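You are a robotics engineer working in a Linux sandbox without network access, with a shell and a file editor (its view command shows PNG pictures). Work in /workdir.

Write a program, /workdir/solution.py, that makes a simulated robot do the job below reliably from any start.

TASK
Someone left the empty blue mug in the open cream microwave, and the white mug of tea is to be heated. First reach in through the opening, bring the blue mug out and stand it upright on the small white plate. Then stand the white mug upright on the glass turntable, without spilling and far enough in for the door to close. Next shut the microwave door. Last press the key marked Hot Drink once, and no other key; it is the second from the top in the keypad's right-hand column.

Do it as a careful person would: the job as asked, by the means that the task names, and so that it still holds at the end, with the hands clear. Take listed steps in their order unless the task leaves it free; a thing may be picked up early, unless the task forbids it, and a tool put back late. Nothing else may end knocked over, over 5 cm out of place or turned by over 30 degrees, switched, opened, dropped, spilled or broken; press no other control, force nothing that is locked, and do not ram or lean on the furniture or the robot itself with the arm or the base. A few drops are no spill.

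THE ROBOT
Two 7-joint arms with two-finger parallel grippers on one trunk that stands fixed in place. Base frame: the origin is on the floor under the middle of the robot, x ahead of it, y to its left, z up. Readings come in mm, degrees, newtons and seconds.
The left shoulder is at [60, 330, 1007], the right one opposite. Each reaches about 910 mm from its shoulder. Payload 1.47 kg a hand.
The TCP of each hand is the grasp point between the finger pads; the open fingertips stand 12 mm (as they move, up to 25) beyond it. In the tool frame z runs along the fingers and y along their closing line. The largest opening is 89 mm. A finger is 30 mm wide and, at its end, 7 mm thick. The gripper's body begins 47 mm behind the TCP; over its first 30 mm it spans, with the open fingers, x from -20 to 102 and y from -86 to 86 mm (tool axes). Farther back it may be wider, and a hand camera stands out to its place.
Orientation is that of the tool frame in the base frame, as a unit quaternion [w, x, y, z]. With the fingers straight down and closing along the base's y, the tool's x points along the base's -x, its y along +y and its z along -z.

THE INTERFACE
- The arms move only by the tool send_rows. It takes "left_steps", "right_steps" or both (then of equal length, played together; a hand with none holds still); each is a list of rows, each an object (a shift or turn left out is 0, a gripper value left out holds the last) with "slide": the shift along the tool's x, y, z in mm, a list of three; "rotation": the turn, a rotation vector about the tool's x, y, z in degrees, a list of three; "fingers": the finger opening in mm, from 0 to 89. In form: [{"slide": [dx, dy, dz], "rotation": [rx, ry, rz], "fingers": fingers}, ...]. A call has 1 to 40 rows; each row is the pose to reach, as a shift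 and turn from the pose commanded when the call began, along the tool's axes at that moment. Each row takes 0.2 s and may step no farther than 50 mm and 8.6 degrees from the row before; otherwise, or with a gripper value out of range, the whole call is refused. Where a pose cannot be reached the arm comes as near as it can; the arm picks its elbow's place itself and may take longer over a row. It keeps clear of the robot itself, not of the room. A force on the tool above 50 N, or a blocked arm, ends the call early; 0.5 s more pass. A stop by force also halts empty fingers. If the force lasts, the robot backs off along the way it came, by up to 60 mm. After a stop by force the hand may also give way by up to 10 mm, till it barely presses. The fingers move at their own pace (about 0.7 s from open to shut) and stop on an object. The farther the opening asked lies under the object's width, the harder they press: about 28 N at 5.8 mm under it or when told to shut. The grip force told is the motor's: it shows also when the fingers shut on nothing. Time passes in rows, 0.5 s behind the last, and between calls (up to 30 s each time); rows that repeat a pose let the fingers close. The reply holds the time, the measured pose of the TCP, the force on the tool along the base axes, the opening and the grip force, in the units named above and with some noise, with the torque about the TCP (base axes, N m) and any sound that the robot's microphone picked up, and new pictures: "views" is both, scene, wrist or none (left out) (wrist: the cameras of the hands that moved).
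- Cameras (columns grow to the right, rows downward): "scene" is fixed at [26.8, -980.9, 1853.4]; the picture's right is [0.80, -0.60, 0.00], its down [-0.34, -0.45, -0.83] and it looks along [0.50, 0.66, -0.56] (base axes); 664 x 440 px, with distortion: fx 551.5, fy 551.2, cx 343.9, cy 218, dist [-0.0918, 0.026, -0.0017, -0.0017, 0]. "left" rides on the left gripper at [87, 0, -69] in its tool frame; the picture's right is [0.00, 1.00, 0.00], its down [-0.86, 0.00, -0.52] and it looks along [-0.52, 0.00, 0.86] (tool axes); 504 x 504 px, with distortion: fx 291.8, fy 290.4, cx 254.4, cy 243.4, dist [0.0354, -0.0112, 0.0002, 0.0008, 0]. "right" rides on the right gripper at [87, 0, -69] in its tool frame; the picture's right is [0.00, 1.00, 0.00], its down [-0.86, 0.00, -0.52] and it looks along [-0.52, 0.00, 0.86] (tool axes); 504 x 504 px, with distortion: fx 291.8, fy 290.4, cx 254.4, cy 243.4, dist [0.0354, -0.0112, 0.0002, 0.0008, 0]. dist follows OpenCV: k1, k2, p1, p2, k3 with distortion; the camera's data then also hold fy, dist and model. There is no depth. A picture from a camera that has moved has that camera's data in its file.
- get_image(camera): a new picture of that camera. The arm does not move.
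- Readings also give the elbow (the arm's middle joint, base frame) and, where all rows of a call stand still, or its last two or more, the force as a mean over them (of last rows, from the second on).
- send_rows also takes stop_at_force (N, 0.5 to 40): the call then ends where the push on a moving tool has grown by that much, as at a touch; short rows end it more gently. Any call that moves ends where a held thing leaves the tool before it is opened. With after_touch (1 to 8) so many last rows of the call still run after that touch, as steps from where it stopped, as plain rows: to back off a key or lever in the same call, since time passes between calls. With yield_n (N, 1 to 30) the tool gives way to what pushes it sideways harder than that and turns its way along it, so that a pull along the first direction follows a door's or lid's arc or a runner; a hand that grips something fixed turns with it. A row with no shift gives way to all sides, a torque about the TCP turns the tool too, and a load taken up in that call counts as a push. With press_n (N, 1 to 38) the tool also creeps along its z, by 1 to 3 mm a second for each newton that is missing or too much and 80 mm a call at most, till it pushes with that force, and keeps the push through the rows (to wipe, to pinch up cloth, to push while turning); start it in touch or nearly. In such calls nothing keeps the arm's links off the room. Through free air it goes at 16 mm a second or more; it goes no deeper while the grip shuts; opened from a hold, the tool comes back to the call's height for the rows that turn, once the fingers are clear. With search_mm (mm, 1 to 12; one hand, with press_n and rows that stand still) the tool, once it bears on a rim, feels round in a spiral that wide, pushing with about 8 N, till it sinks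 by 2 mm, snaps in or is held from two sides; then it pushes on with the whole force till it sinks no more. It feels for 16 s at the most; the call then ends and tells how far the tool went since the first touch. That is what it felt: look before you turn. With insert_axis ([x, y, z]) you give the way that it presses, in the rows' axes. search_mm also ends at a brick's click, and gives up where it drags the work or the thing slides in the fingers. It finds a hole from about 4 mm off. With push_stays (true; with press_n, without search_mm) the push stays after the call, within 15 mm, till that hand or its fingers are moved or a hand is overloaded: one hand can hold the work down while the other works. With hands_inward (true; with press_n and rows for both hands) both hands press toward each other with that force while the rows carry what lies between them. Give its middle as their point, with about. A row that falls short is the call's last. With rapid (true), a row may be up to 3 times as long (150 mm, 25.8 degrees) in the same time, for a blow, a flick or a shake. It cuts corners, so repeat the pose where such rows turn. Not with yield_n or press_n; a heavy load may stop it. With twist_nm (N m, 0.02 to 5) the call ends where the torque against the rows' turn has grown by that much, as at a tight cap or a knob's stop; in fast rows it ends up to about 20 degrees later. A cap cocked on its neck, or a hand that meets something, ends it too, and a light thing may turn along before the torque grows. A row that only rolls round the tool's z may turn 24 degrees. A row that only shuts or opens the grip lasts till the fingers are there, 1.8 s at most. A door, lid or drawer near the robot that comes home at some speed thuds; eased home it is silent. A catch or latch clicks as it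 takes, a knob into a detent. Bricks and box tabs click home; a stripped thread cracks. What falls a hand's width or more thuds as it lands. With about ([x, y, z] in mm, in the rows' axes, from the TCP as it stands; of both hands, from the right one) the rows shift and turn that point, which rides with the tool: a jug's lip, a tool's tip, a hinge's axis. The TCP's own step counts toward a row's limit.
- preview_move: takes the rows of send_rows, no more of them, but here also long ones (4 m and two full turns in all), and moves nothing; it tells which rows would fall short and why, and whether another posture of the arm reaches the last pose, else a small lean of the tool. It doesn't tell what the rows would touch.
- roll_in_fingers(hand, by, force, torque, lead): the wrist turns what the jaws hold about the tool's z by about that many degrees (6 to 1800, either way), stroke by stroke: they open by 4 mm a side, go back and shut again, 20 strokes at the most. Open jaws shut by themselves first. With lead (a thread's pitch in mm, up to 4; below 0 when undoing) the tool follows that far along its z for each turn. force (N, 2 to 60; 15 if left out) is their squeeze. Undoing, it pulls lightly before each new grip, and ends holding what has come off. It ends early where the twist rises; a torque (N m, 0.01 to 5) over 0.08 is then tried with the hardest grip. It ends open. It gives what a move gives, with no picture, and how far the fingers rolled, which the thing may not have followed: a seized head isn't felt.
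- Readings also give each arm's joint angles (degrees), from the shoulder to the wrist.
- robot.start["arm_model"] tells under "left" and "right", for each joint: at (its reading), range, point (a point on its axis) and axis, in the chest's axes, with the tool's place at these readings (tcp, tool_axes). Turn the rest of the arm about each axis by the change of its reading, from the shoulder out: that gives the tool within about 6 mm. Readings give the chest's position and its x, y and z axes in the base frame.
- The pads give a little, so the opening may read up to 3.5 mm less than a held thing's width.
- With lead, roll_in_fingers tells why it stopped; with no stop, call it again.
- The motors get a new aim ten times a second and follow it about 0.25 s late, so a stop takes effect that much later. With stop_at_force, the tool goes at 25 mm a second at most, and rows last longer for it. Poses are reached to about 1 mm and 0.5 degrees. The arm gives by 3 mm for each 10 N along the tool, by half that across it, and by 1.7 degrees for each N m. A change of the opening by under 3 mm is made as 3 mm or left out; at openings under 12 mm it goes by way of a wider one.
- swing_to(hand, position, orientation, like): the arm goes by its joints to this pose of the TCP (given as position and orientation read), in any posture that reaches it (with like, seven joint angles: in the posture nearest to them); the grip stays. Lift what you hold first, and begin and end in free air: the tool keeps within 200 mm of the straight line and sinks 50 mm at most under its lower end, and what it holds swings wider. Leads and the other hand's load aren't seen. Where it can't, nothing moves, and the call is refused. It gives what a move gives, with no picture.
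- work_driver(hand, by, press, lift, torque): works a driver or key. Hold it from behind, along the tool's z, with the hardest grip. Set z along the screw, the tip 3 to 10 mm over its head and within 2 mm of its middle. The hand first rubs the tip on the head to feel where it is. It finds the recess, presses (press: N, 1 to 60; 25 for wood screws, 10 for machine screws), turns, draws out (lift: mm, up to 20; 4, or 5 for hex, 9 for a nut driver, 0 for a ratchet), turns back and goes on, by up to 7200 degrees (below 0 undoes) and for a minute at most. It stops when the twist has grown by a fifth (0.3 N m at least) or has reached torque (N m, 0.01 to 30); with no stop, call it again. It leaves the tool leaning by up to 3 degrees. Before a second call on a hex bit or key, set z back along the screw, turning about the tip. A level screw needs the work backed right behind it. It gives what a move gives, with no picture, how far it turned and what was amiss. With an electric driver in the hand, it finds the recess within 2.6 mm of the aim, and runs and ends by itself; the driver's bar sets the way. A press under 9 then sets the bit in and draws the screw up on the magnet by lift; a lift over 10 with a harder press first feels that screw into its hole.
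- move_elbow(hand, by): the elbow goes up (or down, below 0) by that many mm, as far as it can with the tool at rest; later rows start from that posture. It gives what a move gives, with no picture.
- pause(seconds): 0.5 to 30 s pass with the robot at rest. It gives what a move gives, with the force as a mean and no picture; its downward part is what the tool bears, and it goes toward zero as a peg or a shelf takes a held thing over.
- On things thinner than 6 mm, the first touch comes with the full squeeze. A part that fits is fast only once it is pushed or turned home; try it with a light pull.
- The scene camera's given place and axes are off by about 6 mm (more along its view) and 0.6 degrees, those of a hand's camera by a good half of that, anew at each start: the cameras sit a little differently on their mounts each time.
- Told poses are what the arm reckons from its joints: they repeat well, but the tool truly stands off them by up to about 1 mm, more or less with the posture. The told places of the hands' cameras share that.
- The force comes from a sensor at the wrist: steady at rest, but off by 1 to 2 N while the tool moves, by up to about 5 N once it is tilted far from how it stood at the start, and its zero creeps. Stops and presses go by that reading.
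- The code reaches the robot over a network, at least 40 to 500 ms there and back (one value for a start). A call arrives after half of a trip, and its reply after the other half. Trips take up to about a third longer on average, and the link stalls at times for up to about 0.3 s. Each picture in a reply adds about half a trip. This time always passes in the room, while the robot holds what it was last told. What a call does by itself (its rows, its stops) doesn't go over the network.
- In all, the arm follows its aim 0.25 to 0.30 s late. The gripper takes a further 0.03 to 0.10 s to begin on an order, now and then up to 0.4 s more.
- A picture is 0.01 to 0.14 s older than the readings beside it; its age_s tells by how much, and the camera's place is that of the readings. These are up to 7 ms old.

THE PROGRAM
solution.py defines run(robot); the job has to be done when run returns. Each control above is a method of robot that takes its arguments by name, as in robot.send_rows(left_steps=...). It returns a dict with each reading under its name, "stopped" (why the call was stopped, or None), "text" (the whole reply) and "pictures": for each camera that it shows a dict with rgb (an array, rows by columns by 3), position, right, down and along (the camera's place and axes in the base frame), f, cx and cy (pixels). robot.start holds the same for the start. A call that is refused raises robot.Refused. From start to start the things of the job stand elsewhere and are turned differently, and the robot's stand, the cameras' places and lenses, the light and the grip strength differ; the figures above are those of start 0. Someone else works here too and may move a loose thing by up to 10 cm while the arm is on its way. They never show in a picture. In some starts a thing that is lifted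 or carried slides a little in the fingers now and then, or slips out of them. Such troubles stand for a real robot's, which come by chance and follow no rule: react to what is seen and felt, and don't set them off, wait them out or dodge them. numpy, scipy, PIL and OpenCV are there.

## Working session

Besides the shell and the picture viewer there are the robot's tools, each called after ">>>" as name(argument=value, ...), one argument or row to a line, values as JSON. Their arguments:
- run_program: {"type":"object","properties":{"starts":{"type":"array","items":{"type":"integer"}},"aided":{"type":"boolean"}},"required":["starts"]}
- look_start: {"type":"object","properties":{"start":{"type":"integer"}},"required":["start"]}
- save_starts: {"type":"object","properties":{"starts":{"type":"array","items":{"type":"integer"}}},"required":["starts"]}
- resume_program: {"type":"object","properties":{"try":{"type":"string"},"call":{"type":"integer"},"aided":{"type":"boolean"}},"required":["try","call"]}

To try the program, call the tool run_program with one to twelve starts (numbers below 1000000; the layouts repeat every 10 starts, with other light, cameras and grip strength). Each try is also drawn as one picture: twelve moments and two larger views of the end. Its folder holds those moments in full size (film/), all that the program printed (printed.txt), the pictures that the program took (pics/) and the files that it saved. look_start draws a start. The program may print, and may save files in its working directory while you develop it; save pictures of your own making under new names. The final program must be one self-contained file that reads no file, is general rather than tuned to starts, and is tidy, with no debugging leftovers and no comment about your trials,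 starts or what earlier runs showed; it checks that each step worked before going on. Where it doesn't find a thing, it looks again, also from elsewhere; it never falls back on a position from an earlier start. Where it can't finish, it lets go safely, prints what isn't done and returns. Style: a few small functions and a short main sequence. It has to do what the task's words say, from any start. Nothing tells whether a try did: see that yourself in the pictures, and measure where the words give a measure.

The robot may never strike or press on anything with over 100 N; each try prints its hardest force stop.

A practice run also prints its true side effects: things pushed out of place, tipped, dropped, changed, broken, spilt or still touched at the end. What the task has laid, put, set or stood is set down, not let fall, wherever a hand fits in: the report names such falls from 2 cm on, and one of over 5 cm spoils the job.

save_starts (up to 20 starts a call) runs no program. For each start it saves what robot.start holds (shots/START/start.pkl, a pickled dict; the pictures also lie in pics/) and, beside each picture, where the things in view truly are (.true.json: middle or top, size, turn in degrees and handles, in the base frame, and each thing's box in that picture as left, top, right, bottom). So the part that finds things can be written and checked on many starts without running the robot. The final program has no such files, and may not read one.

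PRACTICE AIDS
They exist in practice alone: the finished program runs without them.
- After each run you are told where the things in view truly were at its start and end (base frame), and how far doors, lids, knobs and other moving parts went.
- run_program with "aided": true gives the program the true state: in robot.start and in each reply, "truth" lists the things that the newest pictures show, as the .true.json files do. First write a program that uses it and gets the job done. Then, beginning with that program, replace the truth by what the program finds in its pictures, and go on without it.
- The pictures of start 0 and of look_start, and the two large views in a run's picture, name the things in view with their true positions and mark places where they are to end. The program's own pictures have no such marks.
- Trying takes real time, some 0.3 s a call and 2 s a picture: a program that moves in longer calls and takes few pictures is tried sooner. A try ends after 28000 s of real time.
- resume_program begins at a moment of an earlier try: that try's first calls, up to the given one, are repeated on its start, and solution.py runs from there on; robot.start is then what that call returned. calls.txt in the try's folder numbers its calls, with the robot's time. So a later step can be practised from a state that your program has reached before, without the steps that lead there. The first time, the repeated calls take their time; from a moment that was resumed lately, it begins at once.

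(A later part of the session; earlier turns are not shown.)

View /workdir/viz/a.png

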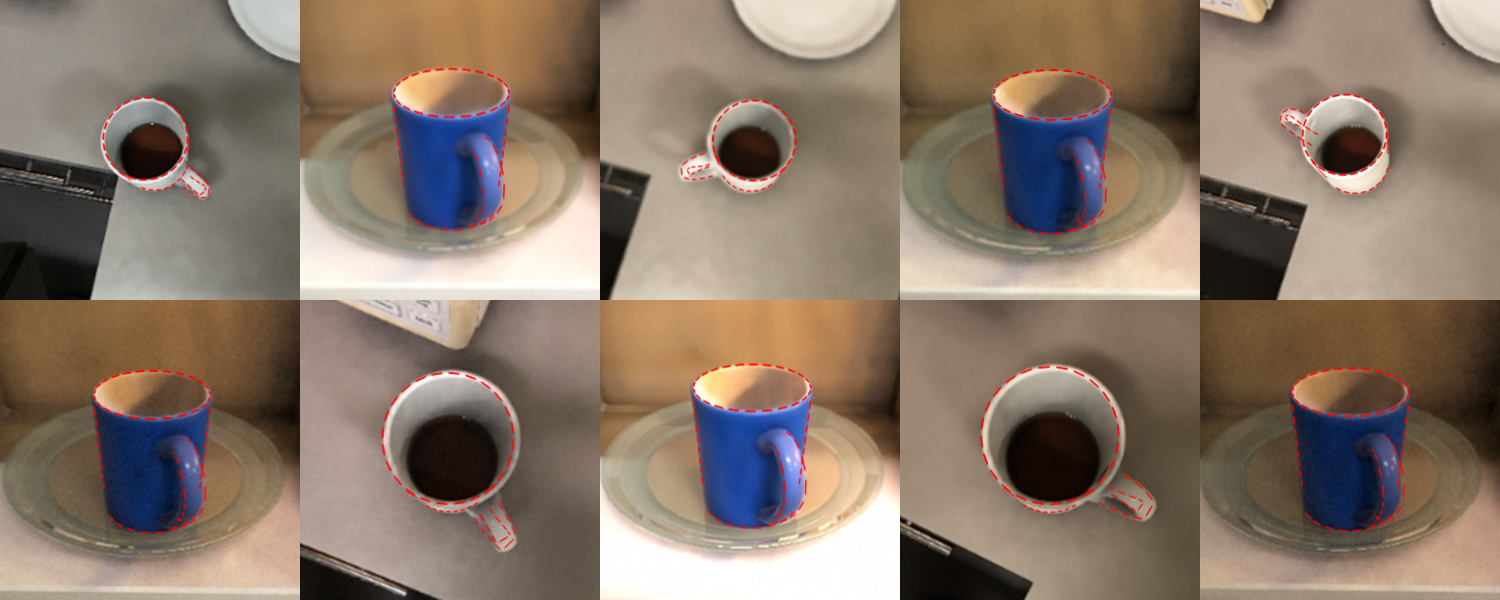

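```bash
cd /workdir && ls && ls src runs | head -80 && cat src/1_geom.py src/2_see.py
```

```text
data.py
dev.py
fing.py
lib0.py
m1.py
m2.py
m3.py
m4.py
pics
runs
set5.pkl
shots
solution.py
src
start0
t.py
t1.py
tab.py
vis.py
viz
runs:
002_start8
003_start0
004_start4
005_start0
005_start1
005_start12
005_start16
005_start19
005_start3
005_start5
005_start8

src:
1_geom.py
2_see.py
3_arm.py
collect.py
devlog.py
"""Swap the mugs in the microwave, shut its door and press Hot Drink.

Things are found by fitting their outlines to the edges in the hand cameras'
pictures. Once the microwave is found, everything is reckoned in its frame:
origin on the floor under the hinge, x into the oven, y to the left (mm, degrees).
"""
from collections import namedtuple

import cv2
import numpy as np
from scipy.spatial.transform import Rotation, Slerp

COUNTER, TURNTABLE = 870, 948           # heights that a mug stands on
PLATE_WELL, PLATE_RIM, PLATE_RADIUS = 9, 20, 100
MUG_RADIUS, MUG_HEIGHT = 40, 95
OPEN, TIP = 89, 25                      # full opening; shut fingertips beyond the TCP
READY = np.array([0, -45, 0, 105, 0, 85, 0.])   # joints: hand high and drawn in

# Solids to keep off: x from, to; y from, to; z from, to; radius added all round.
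FURNITURE = [
    (-200, 400, -600, 90, 0, COUNTER, 0),           # counter
    (-450, 400, -2000, -590, 0, COUNTER, 0),        # its deeper part
    (-170, 400, -2000, -930, 0, 1000, 0),           # groceries
    (380, 500, -2000, 90, 0, 2500, 0),              # wall
    (-90, 400, -800, 90, 1420, 2500, 0),            # wall cupboard
    (-200, 400, 85, 800, 0, 2500, 0),               # tall cupboard
    (-20, 320, -500, -395, COUNTER, 1185, 0),       # microwave: keypad block
    (15, 320, -395, -365, COUNTER, 1185, 0),        # right wall
    (15, 320, -365, 0, COUNTER, 937, 0),            # floor
    (10, 320, -365, 0, 1150, 1185, 0),              # roof
    (-395, 320, -22, 22, 895, 1185, 0),             # left wall and open door
]
# Balls that cover the hand: x, y, z in the tool frame, radius.
HAND = np.array([(0, 45, -5, 20), (0, -45, -5, 20), (0, 60, -55, 28), (0, -60, -55, 28),
                 (2, 22, -88, 38), (2, -22, -88, 38), (92, 0, -76, 20), (0, 0, -140, 48),
                 (0, 0, -200, 45), (0, 0, -255, 52)], float)


class Trouble(Exception):
    """A step did not work."""


# ---------------------------------------------------------------- geometry

def xyz(*parts):
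    return np.stack(np.broadcast_arrays(*parts), -1).astype(float)


def unit(vectors):
    return vectors / (np.linalg.norm(vectors, axis=-1, keepdims=True) + 1e-9)


def frame(position, yaw=0, pitch=0, roll=0):
    """4 x 4 pose, or an array of them."""
    position, angles = np.broadcast_arrays(position, xyz(yaw, pitch, roll))
    pose = np.tile(np.eye(4), position.shape[:-1] + (1, 1))
    turn = Rotation.from_euler("ZYX", np.array(angles).reshape(-1, 3), degrees=True)
    pose[..., :3, :3] = turn.as_matrix().reshape(position.shape + (3,))
    pose[..., :3, 3] = position
    return pose


def pointing(target, yaw, pitch, distance=0):
    """Tool pose, camera uppermost, that points at the target from a distance."""
    return frame(target, yaw, pitch) @ frame(xyz(-distance, 0, 0), 180, -90)


def heading(vector):
    return np.degrees(np.arctan2(vector[..., 1], vector[..., 0]))


def placed(poses, points):
    """The same points under each of N poses."""
    flat = points.reshape(-1, 3) @ poses[:, :3, :3].swapaxes(1, 2) + poses[:, None, :3, 3]
    return flat.reshape((len(poses),) + points.shape)


def between(start, end, step, turn=6):
    """Evenly spaced poses after start, up to and including end."""
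    turns = Rotation.from_matrix([start[:3, :3], end[:3, :3]])
    shift = end[:3, 3] - start[:3, 3]
    angle = np.degrees((turns[0].inv() * turns[1]).magnitude())
    count = int(max(np.linalg.norm(shift) / step, angle / turn)) + 1
    share = np.arange(1, count + 1) / count
    poses = frame(start[:3, 3] + share[:, None] * shift)
    poses[:, :3, :3] = Slerp([0, 1], turns)(share).as_matrix()
    return poses


def clearance(centres, radii, solids):
    """Smallest gap between each set of balls and the solids."""
    solids = np.array(solids, float)
    centres = centres[..., None, :]
    out = np.maximum(solids[:, 0:6:2] - centres, centres - solids[:, 1:6:2]).clip(0)
    aside = (np.hypot(out[..., 0], out[..., 1]) - solids[:, 6]).clip(0)
    return (np.hypot(aside, out[..., 2]).min(-1) - radii).min(-1)


# ---------------------------------------------------------------- seeing

class View:
    """An undistorted picture and its edges, placed in the working frame."""

    def __init__(self, picture, base, shift=0):
        self.axes = np.array([picture[k] for k in ("right", "down", "along")]) @ base[:3, :3].T
        self.eye = base[:3] @ np.r_[picture["position"], 1] + shift
        self.lens = np.array([[picture["f"], 0, picture["cx"]],
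                              [0, picture.get("fy", picture["f"]), picture["cy"]], [0, 0, 1]])
        self.rgb = cv2.undistort(np.float32(picture["rgb"]), self.lens,
                                 np.array(picture.get("dist", np.zeros(5)), float))
        smooth = cv2.GaussianBlur(self.rgb, (0, 0), 1)
        slope = cv2.Sobel(smooth, -1, 1, 0) + 1j * cv2.Sobel(smooth, -1, 0, 1)
        slope = 8 * np.take_along_axis(slope, abs(slope).argmax(2)[..., None], 2)[..., 0]
        ridge = cv2.Canny(np.int16(slope.real), np.int16(slope.imag), 80, 160, L2gradient=True)
        way = np.exp(2j * np.angle(slope)) * (ridge > 0)
        self.edges = np.float32(np.dstack([way.real, way.imag]))

    def project(self, points):
        """Pixels as complex numbers, column + row * j."""
        seen = (points - self.eye) @ (self.lens @ self.axes).T
        return (seen[..., 0] + 1j * seen[..., 1]) / np.maximum(seen[..., 2], 1e-3)

    def support(self, strokes, blur):
        """For each stroke: near 1 if an edge runs along it, near 0 if not."""
        ends = self.project(strokes)
        way = np.exp(2j * np.angle(ends[..., 1] - ends[..., 0]))
        edges = sample(cv2.GaussianBlur(self.edges, (0, 0), blur), ends.mean(-1))
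        return np.clip(-2.5 * blur * (edges[..., 0] * way.real + edges[..., 1] * way.imag), -1, 1)


def sample(image, pixels):
    return cv2.remap(image, np.float32(pixels.real), np.float32(pixels.imag), cv2.INTER_LINEAR)


def fit(outline, views, guess, spread, tries=2000):
    """The parameters near the guess whose outline best meets the edges, and their score."""
    def score(trials, blur):
        return np.mean([v.support(outline(trials, v.eye), blur).mean(1) for v in views], 0)

    random, spread = np.random.default_rng(0), np.array(spread, float)
    trials = guess + spread * random.uniform(-1, 1, (tries, len(spread)))
    scatter = 1.5 * spread / tries ** (1 / np.count_nonzero(spread))
    for blur in (4, 4, 3, 3, 2, 2, 1.5, 1.5, 1.2, 1.2, 1.2, 1.2):
        parts = np.array_split(trials, len(trials) // 2000 + 1)
        scores = np.concatenate([score(part, blur) for part in parts])
        best = trials[np.argsort(-scores)[:int(10 * blur)]]
        trials = np.vstack([best, random.normal(np.repeat(best, 20, 0), scatter)])
        scatter *= 0.75
    return best[0], scores.max()


def chain(points):
    """Strokes from each point to the next."""
    return np.stack([points[..., :-1, :], points[..., 1:, :]], -2)


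def lines(*specs):
    """Strokes along straight lines, each given as start, end and number of strokes."""
    return np.vstack([chain(np.linspace(start, end, count + 1)) for start, end, count in specs])


def arc(radius, height, angles):
    return xyz(radius * np.cos(angles), radius * np.sin(angles), height)


def ring(radius, height, count):
    return chain(arc(radius, height, np.linspace(0, 2 * np.pi, count + 1)))


def panel(x, left, right, low, high, across, up):
    """Strokes round a rectangle on the microwave's front."""
    a, b, c, d = (x, left, low), (x, right, low), (x, right, high), (x, left, high)
    return lines((a, b, across), (b, c, up), (c, d, across), (d, a, up))


FINGER = lines(((10, 44.4, 12), (-10, 44.4, 12), 10), ((-15, 44.4, 7), (-15, 44.4, -20), 14),
               ((15, 51.4, 8), (15, 51.4, -2), 5), ((14, 45.4, 11), (14, 50.4, 11), 3))
FINGERS = np.vstack([FINGER, FINGER * (1, -1, 1)])

KEY = np.array([-15.5, -468, 1068.5])   # Hot Drink: right-hand column, under Reheat
DISPLAY = panel(-15, -412, -479.5, 1118.5, 1149.5, 10, 6)
KEYPAD = np.vstack([DISPLAY, panel(-15, -457.5, -478.5, 1085, 1103, 3, 3),
                    panel(-15, -456.5, -480, 1061, 1076, 3, 3)])
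OVEN = np.vstack([
    DISPLAY, panel(21, -378, -386, 1094.5, 1116.5, 1, 3), panel(21, -378, -386, 961, 983, 1, 3),
    lines(((17, -20, 1174), (17, -380, 1174), 8), ((21, -20, 1157), (21, -380, 1157), 8),
          ((20, -30, 932.5), (20, -350, 932.5), 10), ((14, -20, 892), (14, -380, 892), 10),
          ((-15.5, -405, 909), (-15.5, -485, 909), 5), ((19, -17, 940), (19, -17, 1140), 6),
          ((24, -367, 950), (24, -367, 1140), 8), ((-12, -398, 920), (-12, -398, 1160), 10),
          ((-15, -489, 920), (-15, -489, 1160), 8))])
PLATE = ring(PLATE_RADIUS, PLATE_RIM - 1, 48)
RIM = np.vstack([ring(MUG_RADIUS, MUG_HEIGHT - 1, 20), ring(36.3, MUG_HEIGHT - 1, 20)])
HANDLE = xyz([45, 52.5, 61.5, 69.5, 72.5, 68.5, 61.5, 53, 45], 0,
             [79.5, 80.5, 76.5, 67.5, 55, 43, 32.5, 23, 18.5])


def rigid(strokes):
    """Outline of a fixed shape under trials of x, y, z, yaw."""
    return lambda trials, eye: placed(frame(trials[:, :3], trials[:, 3]), strokes)


def mug_outline(poses, eye, handle=True):
    """Rim, sides, foot and handle of a mug at N poses, as seen from the eye."""
    eye = placed(np.linalg.inv(poses), eye)
    facing = np.radians(heading(eye))[:, None]
    half = np.arccos(np.minimum(1, MUG_RADIUS / np.hypot(eye[:, :1], eye[:, 1:2])))
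    parts = [np.tile(RIM, (len(eye), 1, 1, 1)),
             chain(arc(37.5, 2, facing + half * np.linspace(-0.8, 0.8, 9)))]
    across = unit(np.cross(np.gradient(HANDLE, axis=0), eye[:, None] - HANDLE))
    across *= np.hypot(3.5, 6.3 * across[..., 1:2])
    for side in (-1, 1):
        parts.append(chain(arc(np.linspace(37.7, 39.7, 9), np.linspace(20, 88, 9),
                               facing + side * half)))
        if handle:
            parts.append(chain(HANDLE + side * across))
    return np.hstack(parts) @ poses[:, None, :3, :3].swapaxes(2, 3) + poses[:, None, None, :3, 3]


def looks_blue(view, feet):
    """Whether the near wall of a mug at each of N places shows blue."""
    wall = feet[:, None] + arc(38, 70, np.radians(heading(view.eye - feet)[:, None] + [-40, 0, 40]))
    red, green, blue = sample(view.rgb, view.project(wall)).T
    return (blue > 1.3 * np.maximum(1.2 * red, green) + 5).sum(0) >= 2


def refine_mug(view, mug):
    """The mug's pose (x along its handle) if it stands about where it is thought to, else None."""
    def outline(trials, eye):
        return mug_outline(frame(trials[:, :3], trials[:, 3]), eye)

    found = np.r_[mug[:3, 3], heading(mug[:, 0])]
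    for spread in ((10, 10, 0, 0), (0, 0, 0, 180), (3, 3, 3, 4)):
        found, score = fit(outline, [view], found, spread, 200)
    if score > 0.52 and abs(found[2] - mug[2, 3]) < 8:
        return frame(np.r_[found[:2], mug[2, 3]], found[3])
    return None


def search_mug(view, colour, centre, reach):
    """The pose of an upright mug of that colour near the centre, or None."""
    def outline(feet, eye):
        fits = looks_blue(view, feet) == (colour == "blue")
        return mug_outline(frame(feet), eye, handle=False) + 1e4 * ~fits[:, None, None, None]

    foot, score = fit(outline, [view], centre, (reach, reach, 0), reach ** 2 // 8)
    return refine_mug(view, frame(foot)) if score > 0.4 else None


def search_plate(view, centre, reach, enough=0.5):
    """The middle of the plate's well, or None."""
    found, score = fit(rigid(PLATE), [view], np.r_[centre[:2], COUNTER, 0], (reach, reach, 0, 0),
                       reach ** 2 // 10)
    return np.r_[found[:2], COUNTER + PLATE_WELL] if score > enough else None


def search_oven(views):
    """The robot's pose in the microwave's frame, sought over the whole floor in front of it."""
    def outline(stands, eye):
        return placed(np.linalg.inv(frame(stands[:, :3], stands[:, 3])), OVEN)

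    stand = fit(outline, views, (-750, -430, 0, 0), (200, 270, 0, 65), 100000)[0]
    return frame(stand[:3], stand[3])
```

```bash
cd /workdir && cat src/3_arm.py src/devlog.py src/collect.py data.py t1.py; nproc; free -g
```

```text
# ---------------------------------------------------------------- one arm

class Arm:
    """One arm with its hand camera. `base` is the robot's pose in the working frame."""

    def __init__(self, robot, side):
        self.robot, self.side, self.reply = robot, side, robot.start
        self.base, self.camera_shift = np.eye(4), np.zeros(3)
        model = robot.start["arm_model"][side]
        self.zero, self.limits = np.array(model["at"]), np.array(model["range"]).T
        self.axes = unit(np.array(model["axis"]))
        self.points = np.add(model["point"], robot.start["chest position"])
        self.tool = self.pose()
        elbow, wrist = self.points[3], self.points[5]
        forearm = self.axes[4] * np.sign(self.axes[4] @ (elbow - wrist))
        self.balls = np.array([elbow + d * self.axes[3] for d in (-45, 45)]
                              + [wrist + d * forearm for d in (90, 170, 260)])

    def read(self, name):
        return np.array(self.reply[f"{self.side}_{name}"])

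    def pose(self):
        pose = frame(self.read("position"))
        pose[:3, :3] = Rotation.from_quat(np.roll(self.read("orientation"), -1)).as_matrix()
        return self.base @ pose

    def bearing(self, points):
        """Direction from the shoulder to the points."""
        return heading(points - placed(self.base[None], self.points[0])[0])

    def links(self, joints):
        """How each link has moved at N postures, and the N tool poses."""
        link, links = self.base, []
        for axis, point, angle in zip(self.axes, self.points, np.radians(joints - self.zero).T):
            step = np.tile(np.eye(4), (len(joints), 1, 1))
            step[:, :3, :3] = Rotation.from_rotvec(angle[:, None] * axis).as_matrix()
            step[:, :3, 3] = point - step[:, :3, :3] @ point
            link = link @ step
            links.append(link)
        return np.array(links), link @ self.tool

    def solve(self, poses, bend):
        """Elbow-up postures for N poses, the wrist bent up (-1) or down (1); NaN if none."""
        joints = np.tile([0, 10 - 15 * bend, 0, 110, 0, 55. * bend, 0], (len(poses), 1))
        azimuth = self.bearing(poses[:, :3, 3] - 200 * poses[:, :3, 2])
        joints[:, 0] = (azimuth - heading(self.base[:, 0])) * self.axes[0, 2]
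        for _ in range(25):
            links, tool = self.links(joints)
            axes = np.einsum("jnab,jb->nja", links[..., :3, :3], self.axes)
            points = np.einsum("jnab,jb->nja", links[..., :3, :], np.c_[self.points, np.ones(7)])
            effect = np.dstack([np.cross(axes, tool[:, None, :3, 3] - points) / 300, axes])
            effect[:, 2] = 0
            turn = Rotation.from_matrix(poses[:, :3, :3] @ tool[:, :3, :3].swapaxes(1, 2))
            miss = np.hstack([(poses - tool)[:, :3, 3] / 300, turn.as_rotvec()])
            step = np.linalg.solve(effect @ effect.swapaxes(1, 2) + 1e-4 * np.eye(7),
                                   effect @ miss[..., None])[..., 0]
            step /= np.maximum(1, 2.5 * abs(step).max(1, keepdims=True))
            joints = (joints + np.degrees(step) + 178) % 360 - 178
        joints[abs(miss).max(1) > 0.003] = np.nan
        return joints

    def room(self, joints, solids):
        """Gap between the arm and the solids at N postures."""
        links, tool = self.links(joints)
        wrist = self.points[5] + np.outer([-35, 35], self.axes[5])
        centres = np.hstack([placed(tool, HAND[:, :3]), placed(links[3], self.balls),
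                             placed(links[4], wrist)])
        return clearance(centres, np.r_[HAND[:, 3], 65, 65, 55, 55, 75, 56, 56], solids)

    def strain(self, joints, solids):
        """How awkward each of N postures is; infinite if it can't be taken."""
        failed, joints = np.isnan(joints[:, 0]), np.nan_to_num(joints)
        gap = self.room(joints, solids)
        slack = np.minimum(joints - self.limits[0], self.limits[1] - joints).min(1)
        slack = np.minimum(slack, joints[:, 3] - 25)
        lacks = xyz((35 - gap) / 15, (30 - slack) / 12, (25 - abs(joints[:, 5])) / 20)
        strain = (lacks.clip(0) ** 2).sum(1) + ((joints[:, [4, 6]] / (90, 150)) ** 2).sum(1)
        return np.where(failed | (gap < 3) | (slack < 7), np.inf, strain)

    def hop(self, pose, joints):
        """Go to a nearby pose by the joints, which fixes the posture."""
        pose = np.linalg.inv(self.base) @ pose
        self.reply = self.robot.swing_to(
            hand=self.side, position=pose[:3, 3].tolist(), like=joints.tolist(),
            orientation=np.roll(Rotation.from_matrix(pose[:3, :3]).as_quat(), 1).tolist())
        if self.reply["stopped"]:
            raise Trouble(self.reply["stopped"])

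    def swing(self, goal, solids, pose=None):
        """Take the empty hand to a posture, drawing it in on the way if need be."""
        now = self.read("joint angles")
        here, there = np.r_[now[0], READY[1:]], np.r_[goal[0], READY[1:]]
        ways = [[now, goal], [now, (now + goal + here + there) / 4, goal], [now, here, goal],
                [now, there, goal], [now, here, there, goal]]
        gaps = [self.room(np.linspace(way[:-1], way[1:], 30).reshape(-1, 7), solids).min()
                for way in ways]
        way = ways[np.argmax(np.minimum(gaps, 30).round())]
        hops = np.vstack([np.linspace(a, b, int(abs(b - a)[:6].max() / 45) + 2)[1:]
                          for a, b in zip(way, way[1:])])
        poses = self.links(hops)[1]
        if pose is not None:
            poses[-1] = pose
        for step in zip(poses, hops):
            self.hop(*step)

    def follow(self, poses, **options):
        """Take the tool through the poses, a row each; tells why it stopped, if it did."""
        for first in range(0, len(poses), 40):
            steps = np.linalg.inv(self.pose()) @ poses[first:first + 40]
            turns = Rotation.from_matrix(steps[:, :3, :3]).as_rotvec(degrees=True)
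            rows = [{"slide": step[:3, 3].tolist(), "rotation": turn.tolist()}
                    for step, turn in zip(steps, turns)]
            self.reply = self.robot.send_rows(**{self.side + "_steps": rows}, **options)
            if self.reply["stopped"]:
                break
        return self.reply["stopped"]

    def line(self, pose, step=20, **options):
        return self.follow(between(self.pose(), pose, step), **options)

    def grip(self, opening):
        self.reply = self.robot.send_rows(**{self.side + "_steps": [{"fingers": opening}] * 3})
        return self.read("gripper_width")

    def look(self):
        picture = self.robot.get_image(camera=self.side)["pictures"][self.side]
        return View(picture, self.base, self.pose()[:3, :3] @ self.camera_shift)


import pickle, time
np.set_printoptions(precision=1, suppress=True, linewidth=200)
class Spy:
    def __init__(s, r):
        s._r=r; s.start=r.start; s.Refused=r.Refused; s.log=[]; s.last=r.start; s.f=open('trace.txt','w'); s.n=0
    def note(s,*a): print(*a,file=s.f,flush=True)
    def __getattr__(s, name):
        fn=getattr(s._r,name)
        def call(**k):
            s.n+=1
            try: r=fn(**k)
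            except Exception as e:
                s.note(s.n,name,'REFUSED',e); raise
            if name=='get_image':
                p=dict(r['pictures'][k['camera']]); p.update(cam=k['camera'],truth=r.get('truth'),n=s.n,read={a:b for a,b in s.last.items() if a not in('pictures','truth','text')})
                s.log.append(p); s.note(s.n,'PIC',len(s.log)-1,k['camera'],[(t['centre'],t['yaw'],t['tilt']) for t in r.get('truth') or [] if t['name'] in('mug','side plate')])
            elif name=='preview_move': s.note(s.n,name,r['text'][:200])
            else:
                s.last=r; h=k.get('hand') or ('left' if 'left_steps' in k else 'right')
                extra=[l for l in r['text'].split('\n') if not l.startswith(('left','right','chest','time'))]
                s.note(s.n,name[:5],h[0],r['time'],np.round(r[h+'_position']).astype(int),np.round(r[h+'_joint angles']).astype(int),'F',np.array(r[h+'_contact_force']),'w',r[h+'_gripper_width'],r[h+'_grasp_force'],' '.join(extra)[:130])
            return r
        return call
_run=run
def run(robot):
    global SPY
    SPY=Spy(robot)
    try: _run(SPY)
    finally: pickle.dump(dict(start=robot.start,log=SPY.log),open('log.pkl','wb'))
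class View:
    def __init__(s,*a): pass
def run(robot):
    T={}
    for t in robot.start['truth']: T[t['name']+('B' if t['name']=='mug' and t['centre'][2]>960 else '')]=t
    piv=T['microwave door']['pivot']; yaw=45 if piv[0]<500 else 0
    inv=np.linalg.inv(frame([piv[0],piv[1],0],yaw))
    L,R=arms=[Arm(robot,s) for s in('left','right')]
    def foot(t):
        a=np.radians(t['yaw']); k=19*(t['name']=='mug')
        return (inv@np.r_[np.array(t['centre'][:2])-k*np.array([np.cos(a),np.sin(a)]),t['foot_top_z'][0],1])[:3]
    W,P=foot(T['mug']),foot(T['side plate'])
    S=FURNITURE+[(W[0],W[0],W[1],W[1],870,965,60)]
    for a in (R,L):
        a.base=inv; p=a.pose(); p[2,3]=1290; a.line(p,40); a.swing(READY,S); a.look()
    def go(arms,f):
        o=[(a,f(a),a.solve(f(a)[None],b)) for a in arms for b in(-1,1)]
        c=[a.strain(q,S)[0] for a,p,q in o]; a,p,q=o[np.argmin(c)]
        SPY.note('go',np.array(c),q[0])
        if not np.isfinite(min(c)): return
        a.swing(q[0],S,p); a.look()
    go([L],lambda a:pointing([0,-250,1060],a.bearing(np.array([0,-250,0])),30,300))
    go([L],lambda a:pointing([20,-260,1060],-8,10,220))
    go([L],lambda a:pointing([97,-200,1010],0,12,220))
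    go([L],lambda a:pointing([31,-224,1005],20,10,65))
    go([L],lambda a:pointing([-20,-468,1075],0,15,80))
    A=L if yaw else R
    L.swing(READY,S)
    if not yaw: go([R],lambda a:pointing([-20,-468,1075],0,15,80))
    for X,pitch,d in ((np.array([0,-650,900]),50,420),(W+[0,0,60],60,190),(W+[0,0,60],30,150),(P,45,230)):
        go([A],lambda a:pointing(X,a.bearing(X),pitch,d))
import pickle,glob,sys
exec(open('src/1_geom.py').read()); exec(open('src/2_see.py').read())
import dev
from vis import draw
def toolpose(p):
    h=p['cam'];T=frame(p['read'][h+'_position']);T[:3,:3]=Rotation.from_quat(p['read'][h+'_orientation'],scalar_first=True).as_matrix();return T
YAW=-0.7
def load(d):
    D=pickle.load(open(d+'/log.pkl','rb')); n=int(d.split('start')[1]); o,y=dev.frame(n)
    D['base']=np.linalg.inv(frame(o,y+YAW)); D['n']=n; D['shift']={}
    for h in('left','right'):
        P=[p for p in D['log'] if p['cam']==h and p['read'][h+'_gripper_width']>88][:4]
        if not P: continue
        V=[View(p,np.linalg.inv(toolpose(p))) for p in P]
        D['shift'][h]=-fit(lambda t,e:FINGERS+t[:,None,None],V,np.zeros(3),[10]*3)[0]
    return D
def view(D,i,extra=0):
    p=D['log'][i]; return View(p,D['base'],(D['base']@toolpose(p))[:3,:3]@(D['shift'][p['cam']]+extra))
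def true(D,i):
    T={}
    for t in D['log'][i]['truth'] or []:
        if t['name'] in('mug','side plate'):
            a=np.radians(t['yaw']); k=18*(t['name']=='mug')
            f=(D['base']@np.r_[np.array(t['centre'][:2])-k*np.array([np.cos(a),np.sin(a)]),t['foot_top_z'][0],1])[:3]
            T['plate' if not k else 'blue' if f[2]>900 else 'white']=np.r_[f,t['yaw']+heading(D['base'][:,0])]
    return T
def vortho(v,o,u,w,W,H,s):
    a,b=np.meshgrid((np.arange(int(W*s))+.5)/s,(np.arange(int(H*s))+.5)/s)
    return np.uint8(sample(v.rgb,v.project(np.array(o)+a[...,None]*np.array(u)+b[...,None]*np.array(w)))[...,::-1].clip(0,255)).copy()
def show(v,S,s=1,c=None,half=126):
    im=cv2.resize(np.uint8(v.rgb[...,::-1].clip(0,255)),None,fx=s,fy=s,interpolation=cv2.INTER_CUBIC)
    im=draw(v,S,s,im)
    if c is not None:
        p=v.project(np.array(c,float))*s; im=cv2.getRectSubPix(im,(2*half,2*half),(float(p.real),float(p.imag)))
    return im
def sheet(ims,n,name='viz/a.png'):
    ims=list(ims)+[np.zeros_like(ims[0])]*(-len(ims)%n)
    cv2.imwrite(name,np.vstack([np.hstack(ims[j:j+n]) for j in range(0,len(ims),n)]))
if __name__=='__main__':
    pickle.dump([load(d) for d in sorted(glob.glob('runs/005_*'))],open('set5.pkl','wb'))
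def lin(f,n):
    b=f(np.zeros(n)); A=np.array([f(e)-b for e in np.eye(n)]); return lambda T,e:b+np.tensordot(T,A,1)
from data import *
import time
DS=pickle.load(open('set5.pkl','rb'))
_fit=fit
def fit(*a,**k):
    global SC; r=_fit(*a,**k); SC=round(r[1],2); return r
def err(B,T):
    E=B@np.linalg.inv(T); return np.r_[(E@[0,-300,1000,1])[:2]-[0,-300],heading(E[:,0])]
for D in DS:
    V=[View(D['log'][i],np.eye(4),toolpose(D['log'][i])[:3,:3]@D['shift'][D['log'][i]['cam']]) for i in(0,1)]
    t=time.time();B=search_oven(V); print(D['n'],err(B,D['base']),SC,round(time.time()-t,1),end=' ')
    for i in(2,3):
        f,s=fit(rigid(OVEN+[0,300,0]),[view(D,i)],[0,-300,0,0],[15,15,3,3]); print(f+[0,300,0,0],SC,end=' ')
    print('cal',[(fit(rigid(FINGERS),[View(D['log'][i],np.linalg.inv(toolpose(D['log'][i])))],np.zeros(4),(10,10,10,0))[0][:3]+D['shift'][D['log'][i]['cam']],SC) for i in(0,1)])
    n=len(D['log'])
    for i,k,c,r in [(2,'blue',(150,-194,948),110),(3,'blue',(150,-194,948),110)]+[(j,'white',(-50,-600,870),400) for j in(0,n-3,n-1)]:
        m=search_mug(view(D,i),k,c,r); t=true(D,i).get(k)
        print('   ',k[0],i,None if m is None else np.r_[m[:2,3]-t[:2],(heading(m[:,0])-t[3]+180)%360-180] if t is not None else m[:3,3],SC,end='')
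    p=search_plate(view(D,0),(50,-650),400); print('  plate',None if p is None else p[:2]-true(D,0)['plate'][:2],SC)
sheet([cv2.resize(show(view(DS[k],i),OVEN),None,fx=.7,fy=.7,interpolation=cv2.INTER_AREA) for k in(6,7) for i in(1,0)],4)
2
               total        used        free      shared  buff/cache   available
Mem:               3           0           3           0           0           3
Swap:              0           0           0
```

```bash
cd /workdir && sed -i '1s/.*/__name__="x"; exec(open("data.py").read())/' t1.py && sed -i '2a np.set_printoptions(precision=1,suppress=True,linewidth=200)' t1.py && rm -f viz/a.png && time python t1.py
```

```text
0 [ 5.  -1.5 -1.8] 0.19 6.9 [ 0.4 -0.5  1.5  0.3] 0.81 [-0.   0.4  1.5  0. ] 0.6 cal [(array([ 0.2, -0.4, -0.5]), np.float64(0.75)), (array([-0.8,  0.4,  0.4]), np.float64(0.81))]
    b 2 [ 1.4 -0.7  0.7] 0.68    b 3 [ 2.9 -0.9  0.9] 0.74    w 0 [ 3.5  2.9 -0.3] 0.79    w 8 [0.1 1.2 0.9] 0.79    w 10 None 0.28  plate [4.6 2.2] 0.85
1 [ 3.6  0.6 -0.3] 0.28 7.2 [-0.4 -1.4 -2.8  0.3] 0.77 [-1.3  0.9 -1.3 -0.5] 0.61 cal [(array([-0. , -0.1, -0.4]), np.float64(0.83)), (array([-0.5, -0.3, -0.1]), np.float64(0.69))]
    b 2 [ 2.  -1.4  0.3] 0.75    b 3 [ 3.7 -1.2  1.4] 0.78    w 0 [ 0.  -0.3  2. ] 0.73    w 8 [ 0.8 -1.6  0.1] 0.71    w 10 None 0.38  plate [-4.  -3.1] 0.94
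12 [ 3.7  0.6 -0.2] 0.27 6.5 [-1.6 -0.5 -1.   0.1] 0.79 [-1.7  1.4 -0.3 -0.5] 0.61 cal [(array([0.2, 0.2, 0.3]), np.float64(0.72)), (array([-0. , -0.4, -1.1]), np.float64(0.73))]
    b 2 [ 0.8 -1.1  1.1] 0.77    b 3 [ 2.4 -0.8  2.5] 0.8    w 0 [-1.1 -1.1 10.7] 0.78    w 8 [-0.3 -1.4  0.4] 0.79    w 10 None 0.2  plate [0.3 0.5] 0.88
16 [31.6 73.5  7.3] 0.2 6.3 [ 2.1 -0.1  2.2  0.4] 0.8 [ 4.8 -4.3  0.1  1.4] 0.55 cal [(array([ 0.2, -0.1,  0.3]), np.float64(0.74)), (array([-1.1, -0.4,  0.2]), np.float64(0.85))]
    b 2 [3.  0.4 1.2] 0.74    b 3 [ 3.6 -0.4  1.1] 0.79    w 0 [-1.4 -1.5 -0.6] 0.82    w 9 [-1.5 -1.4  0.1] 0.8    w 11 None 0.3  plate None 0.34
19 [2.8 0.7 0.3] 0.28 7.1 [-0.3 -1.1 -0.6  0. ] 0.82 [ 3.6 -2.5 -2.8  1.2] 0.59 cal [(array([-0., -0.,  0.]), np.float64(0.77)), (array([-0.3,  0. , -0.7]), np.float64(0.65))]
    b 2 [ 3.5 -1.7  0.7] 0.8    b 3 [2.  0.6 0.9] 0.78    w 0 [-1.6 -0.4  0.3] 0.82    w 9 [-1.1 -1.6  1. ] 0.79    w 11 None 0.26  plate None 0.26
3 [0.4 0.8 0.4] 0.18 6.5 [ 0.7 -0.6  0.  -0.1] 0.81 [ 1.6 -0.8 -1.1 -0.3] 0.57 cal [(array([ 0.1, -0.1,  0.1]), np.float64(0.82)), (array([-0.3,  0. ,  0.2]), np.float64(0.84))]
    b 2 [ 5.4 -0.1  1.1] 0.74    b 3 [ 3.  -0.4  0.8] 0.73    w 0 [ 0.  -0.1  1.4] 0.78    w 9 [-0.6  0.1  0.3] 0.79    w 11 None 0.48  plate [-0.4  0.1] 0.71
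5 [-3.4 -1.8  0.3] 0.18 6.5 [ 1.1 -0.1  2.2  0.1] 0.83 [ 4.9 -4.5 -1.7  1.8] 0.59 cal [(array([ 0.2, -0.2, -0.2]), np.float64(0.76)), (array([-0.1, -0.2,  0.4]), np.float64(0.85))]
    b 2 [ 3.  -0.4  1.1] 0.75    b 3 [ 3.8 -0.1  1. ] 0.76    w 0 [2.3 0.  2.9] 0.79    w 9 [-1.  -0.6 -0.6] 0.81    w 11 None 0.32  plate None 0.25
8 [ 2.5 -0.1 -0.2] 0.31 7.3 [-1.9 -0.7 -0.9  0.3] 0.78 [ 6.6  5.6 -5.1 -0.4] 0.1 cal [(array([-0.1,  0. ,  0. ]), np.float64(0.78)), (array([-0.1,  0.2,  0. ]), np.float64(0.74))]
    b 2 [ 2.4 -0.5  1.1] 0.77    b 3 [0.5 0.2 0. ] 0.75    w 0 None 0.2    w 5 [-1.4  0.8 -0.2] 0.77    w 7 None 0.3  plate None 0.18
real	1m41.623s
user	1m41.900s
sys	0m3.662s
```

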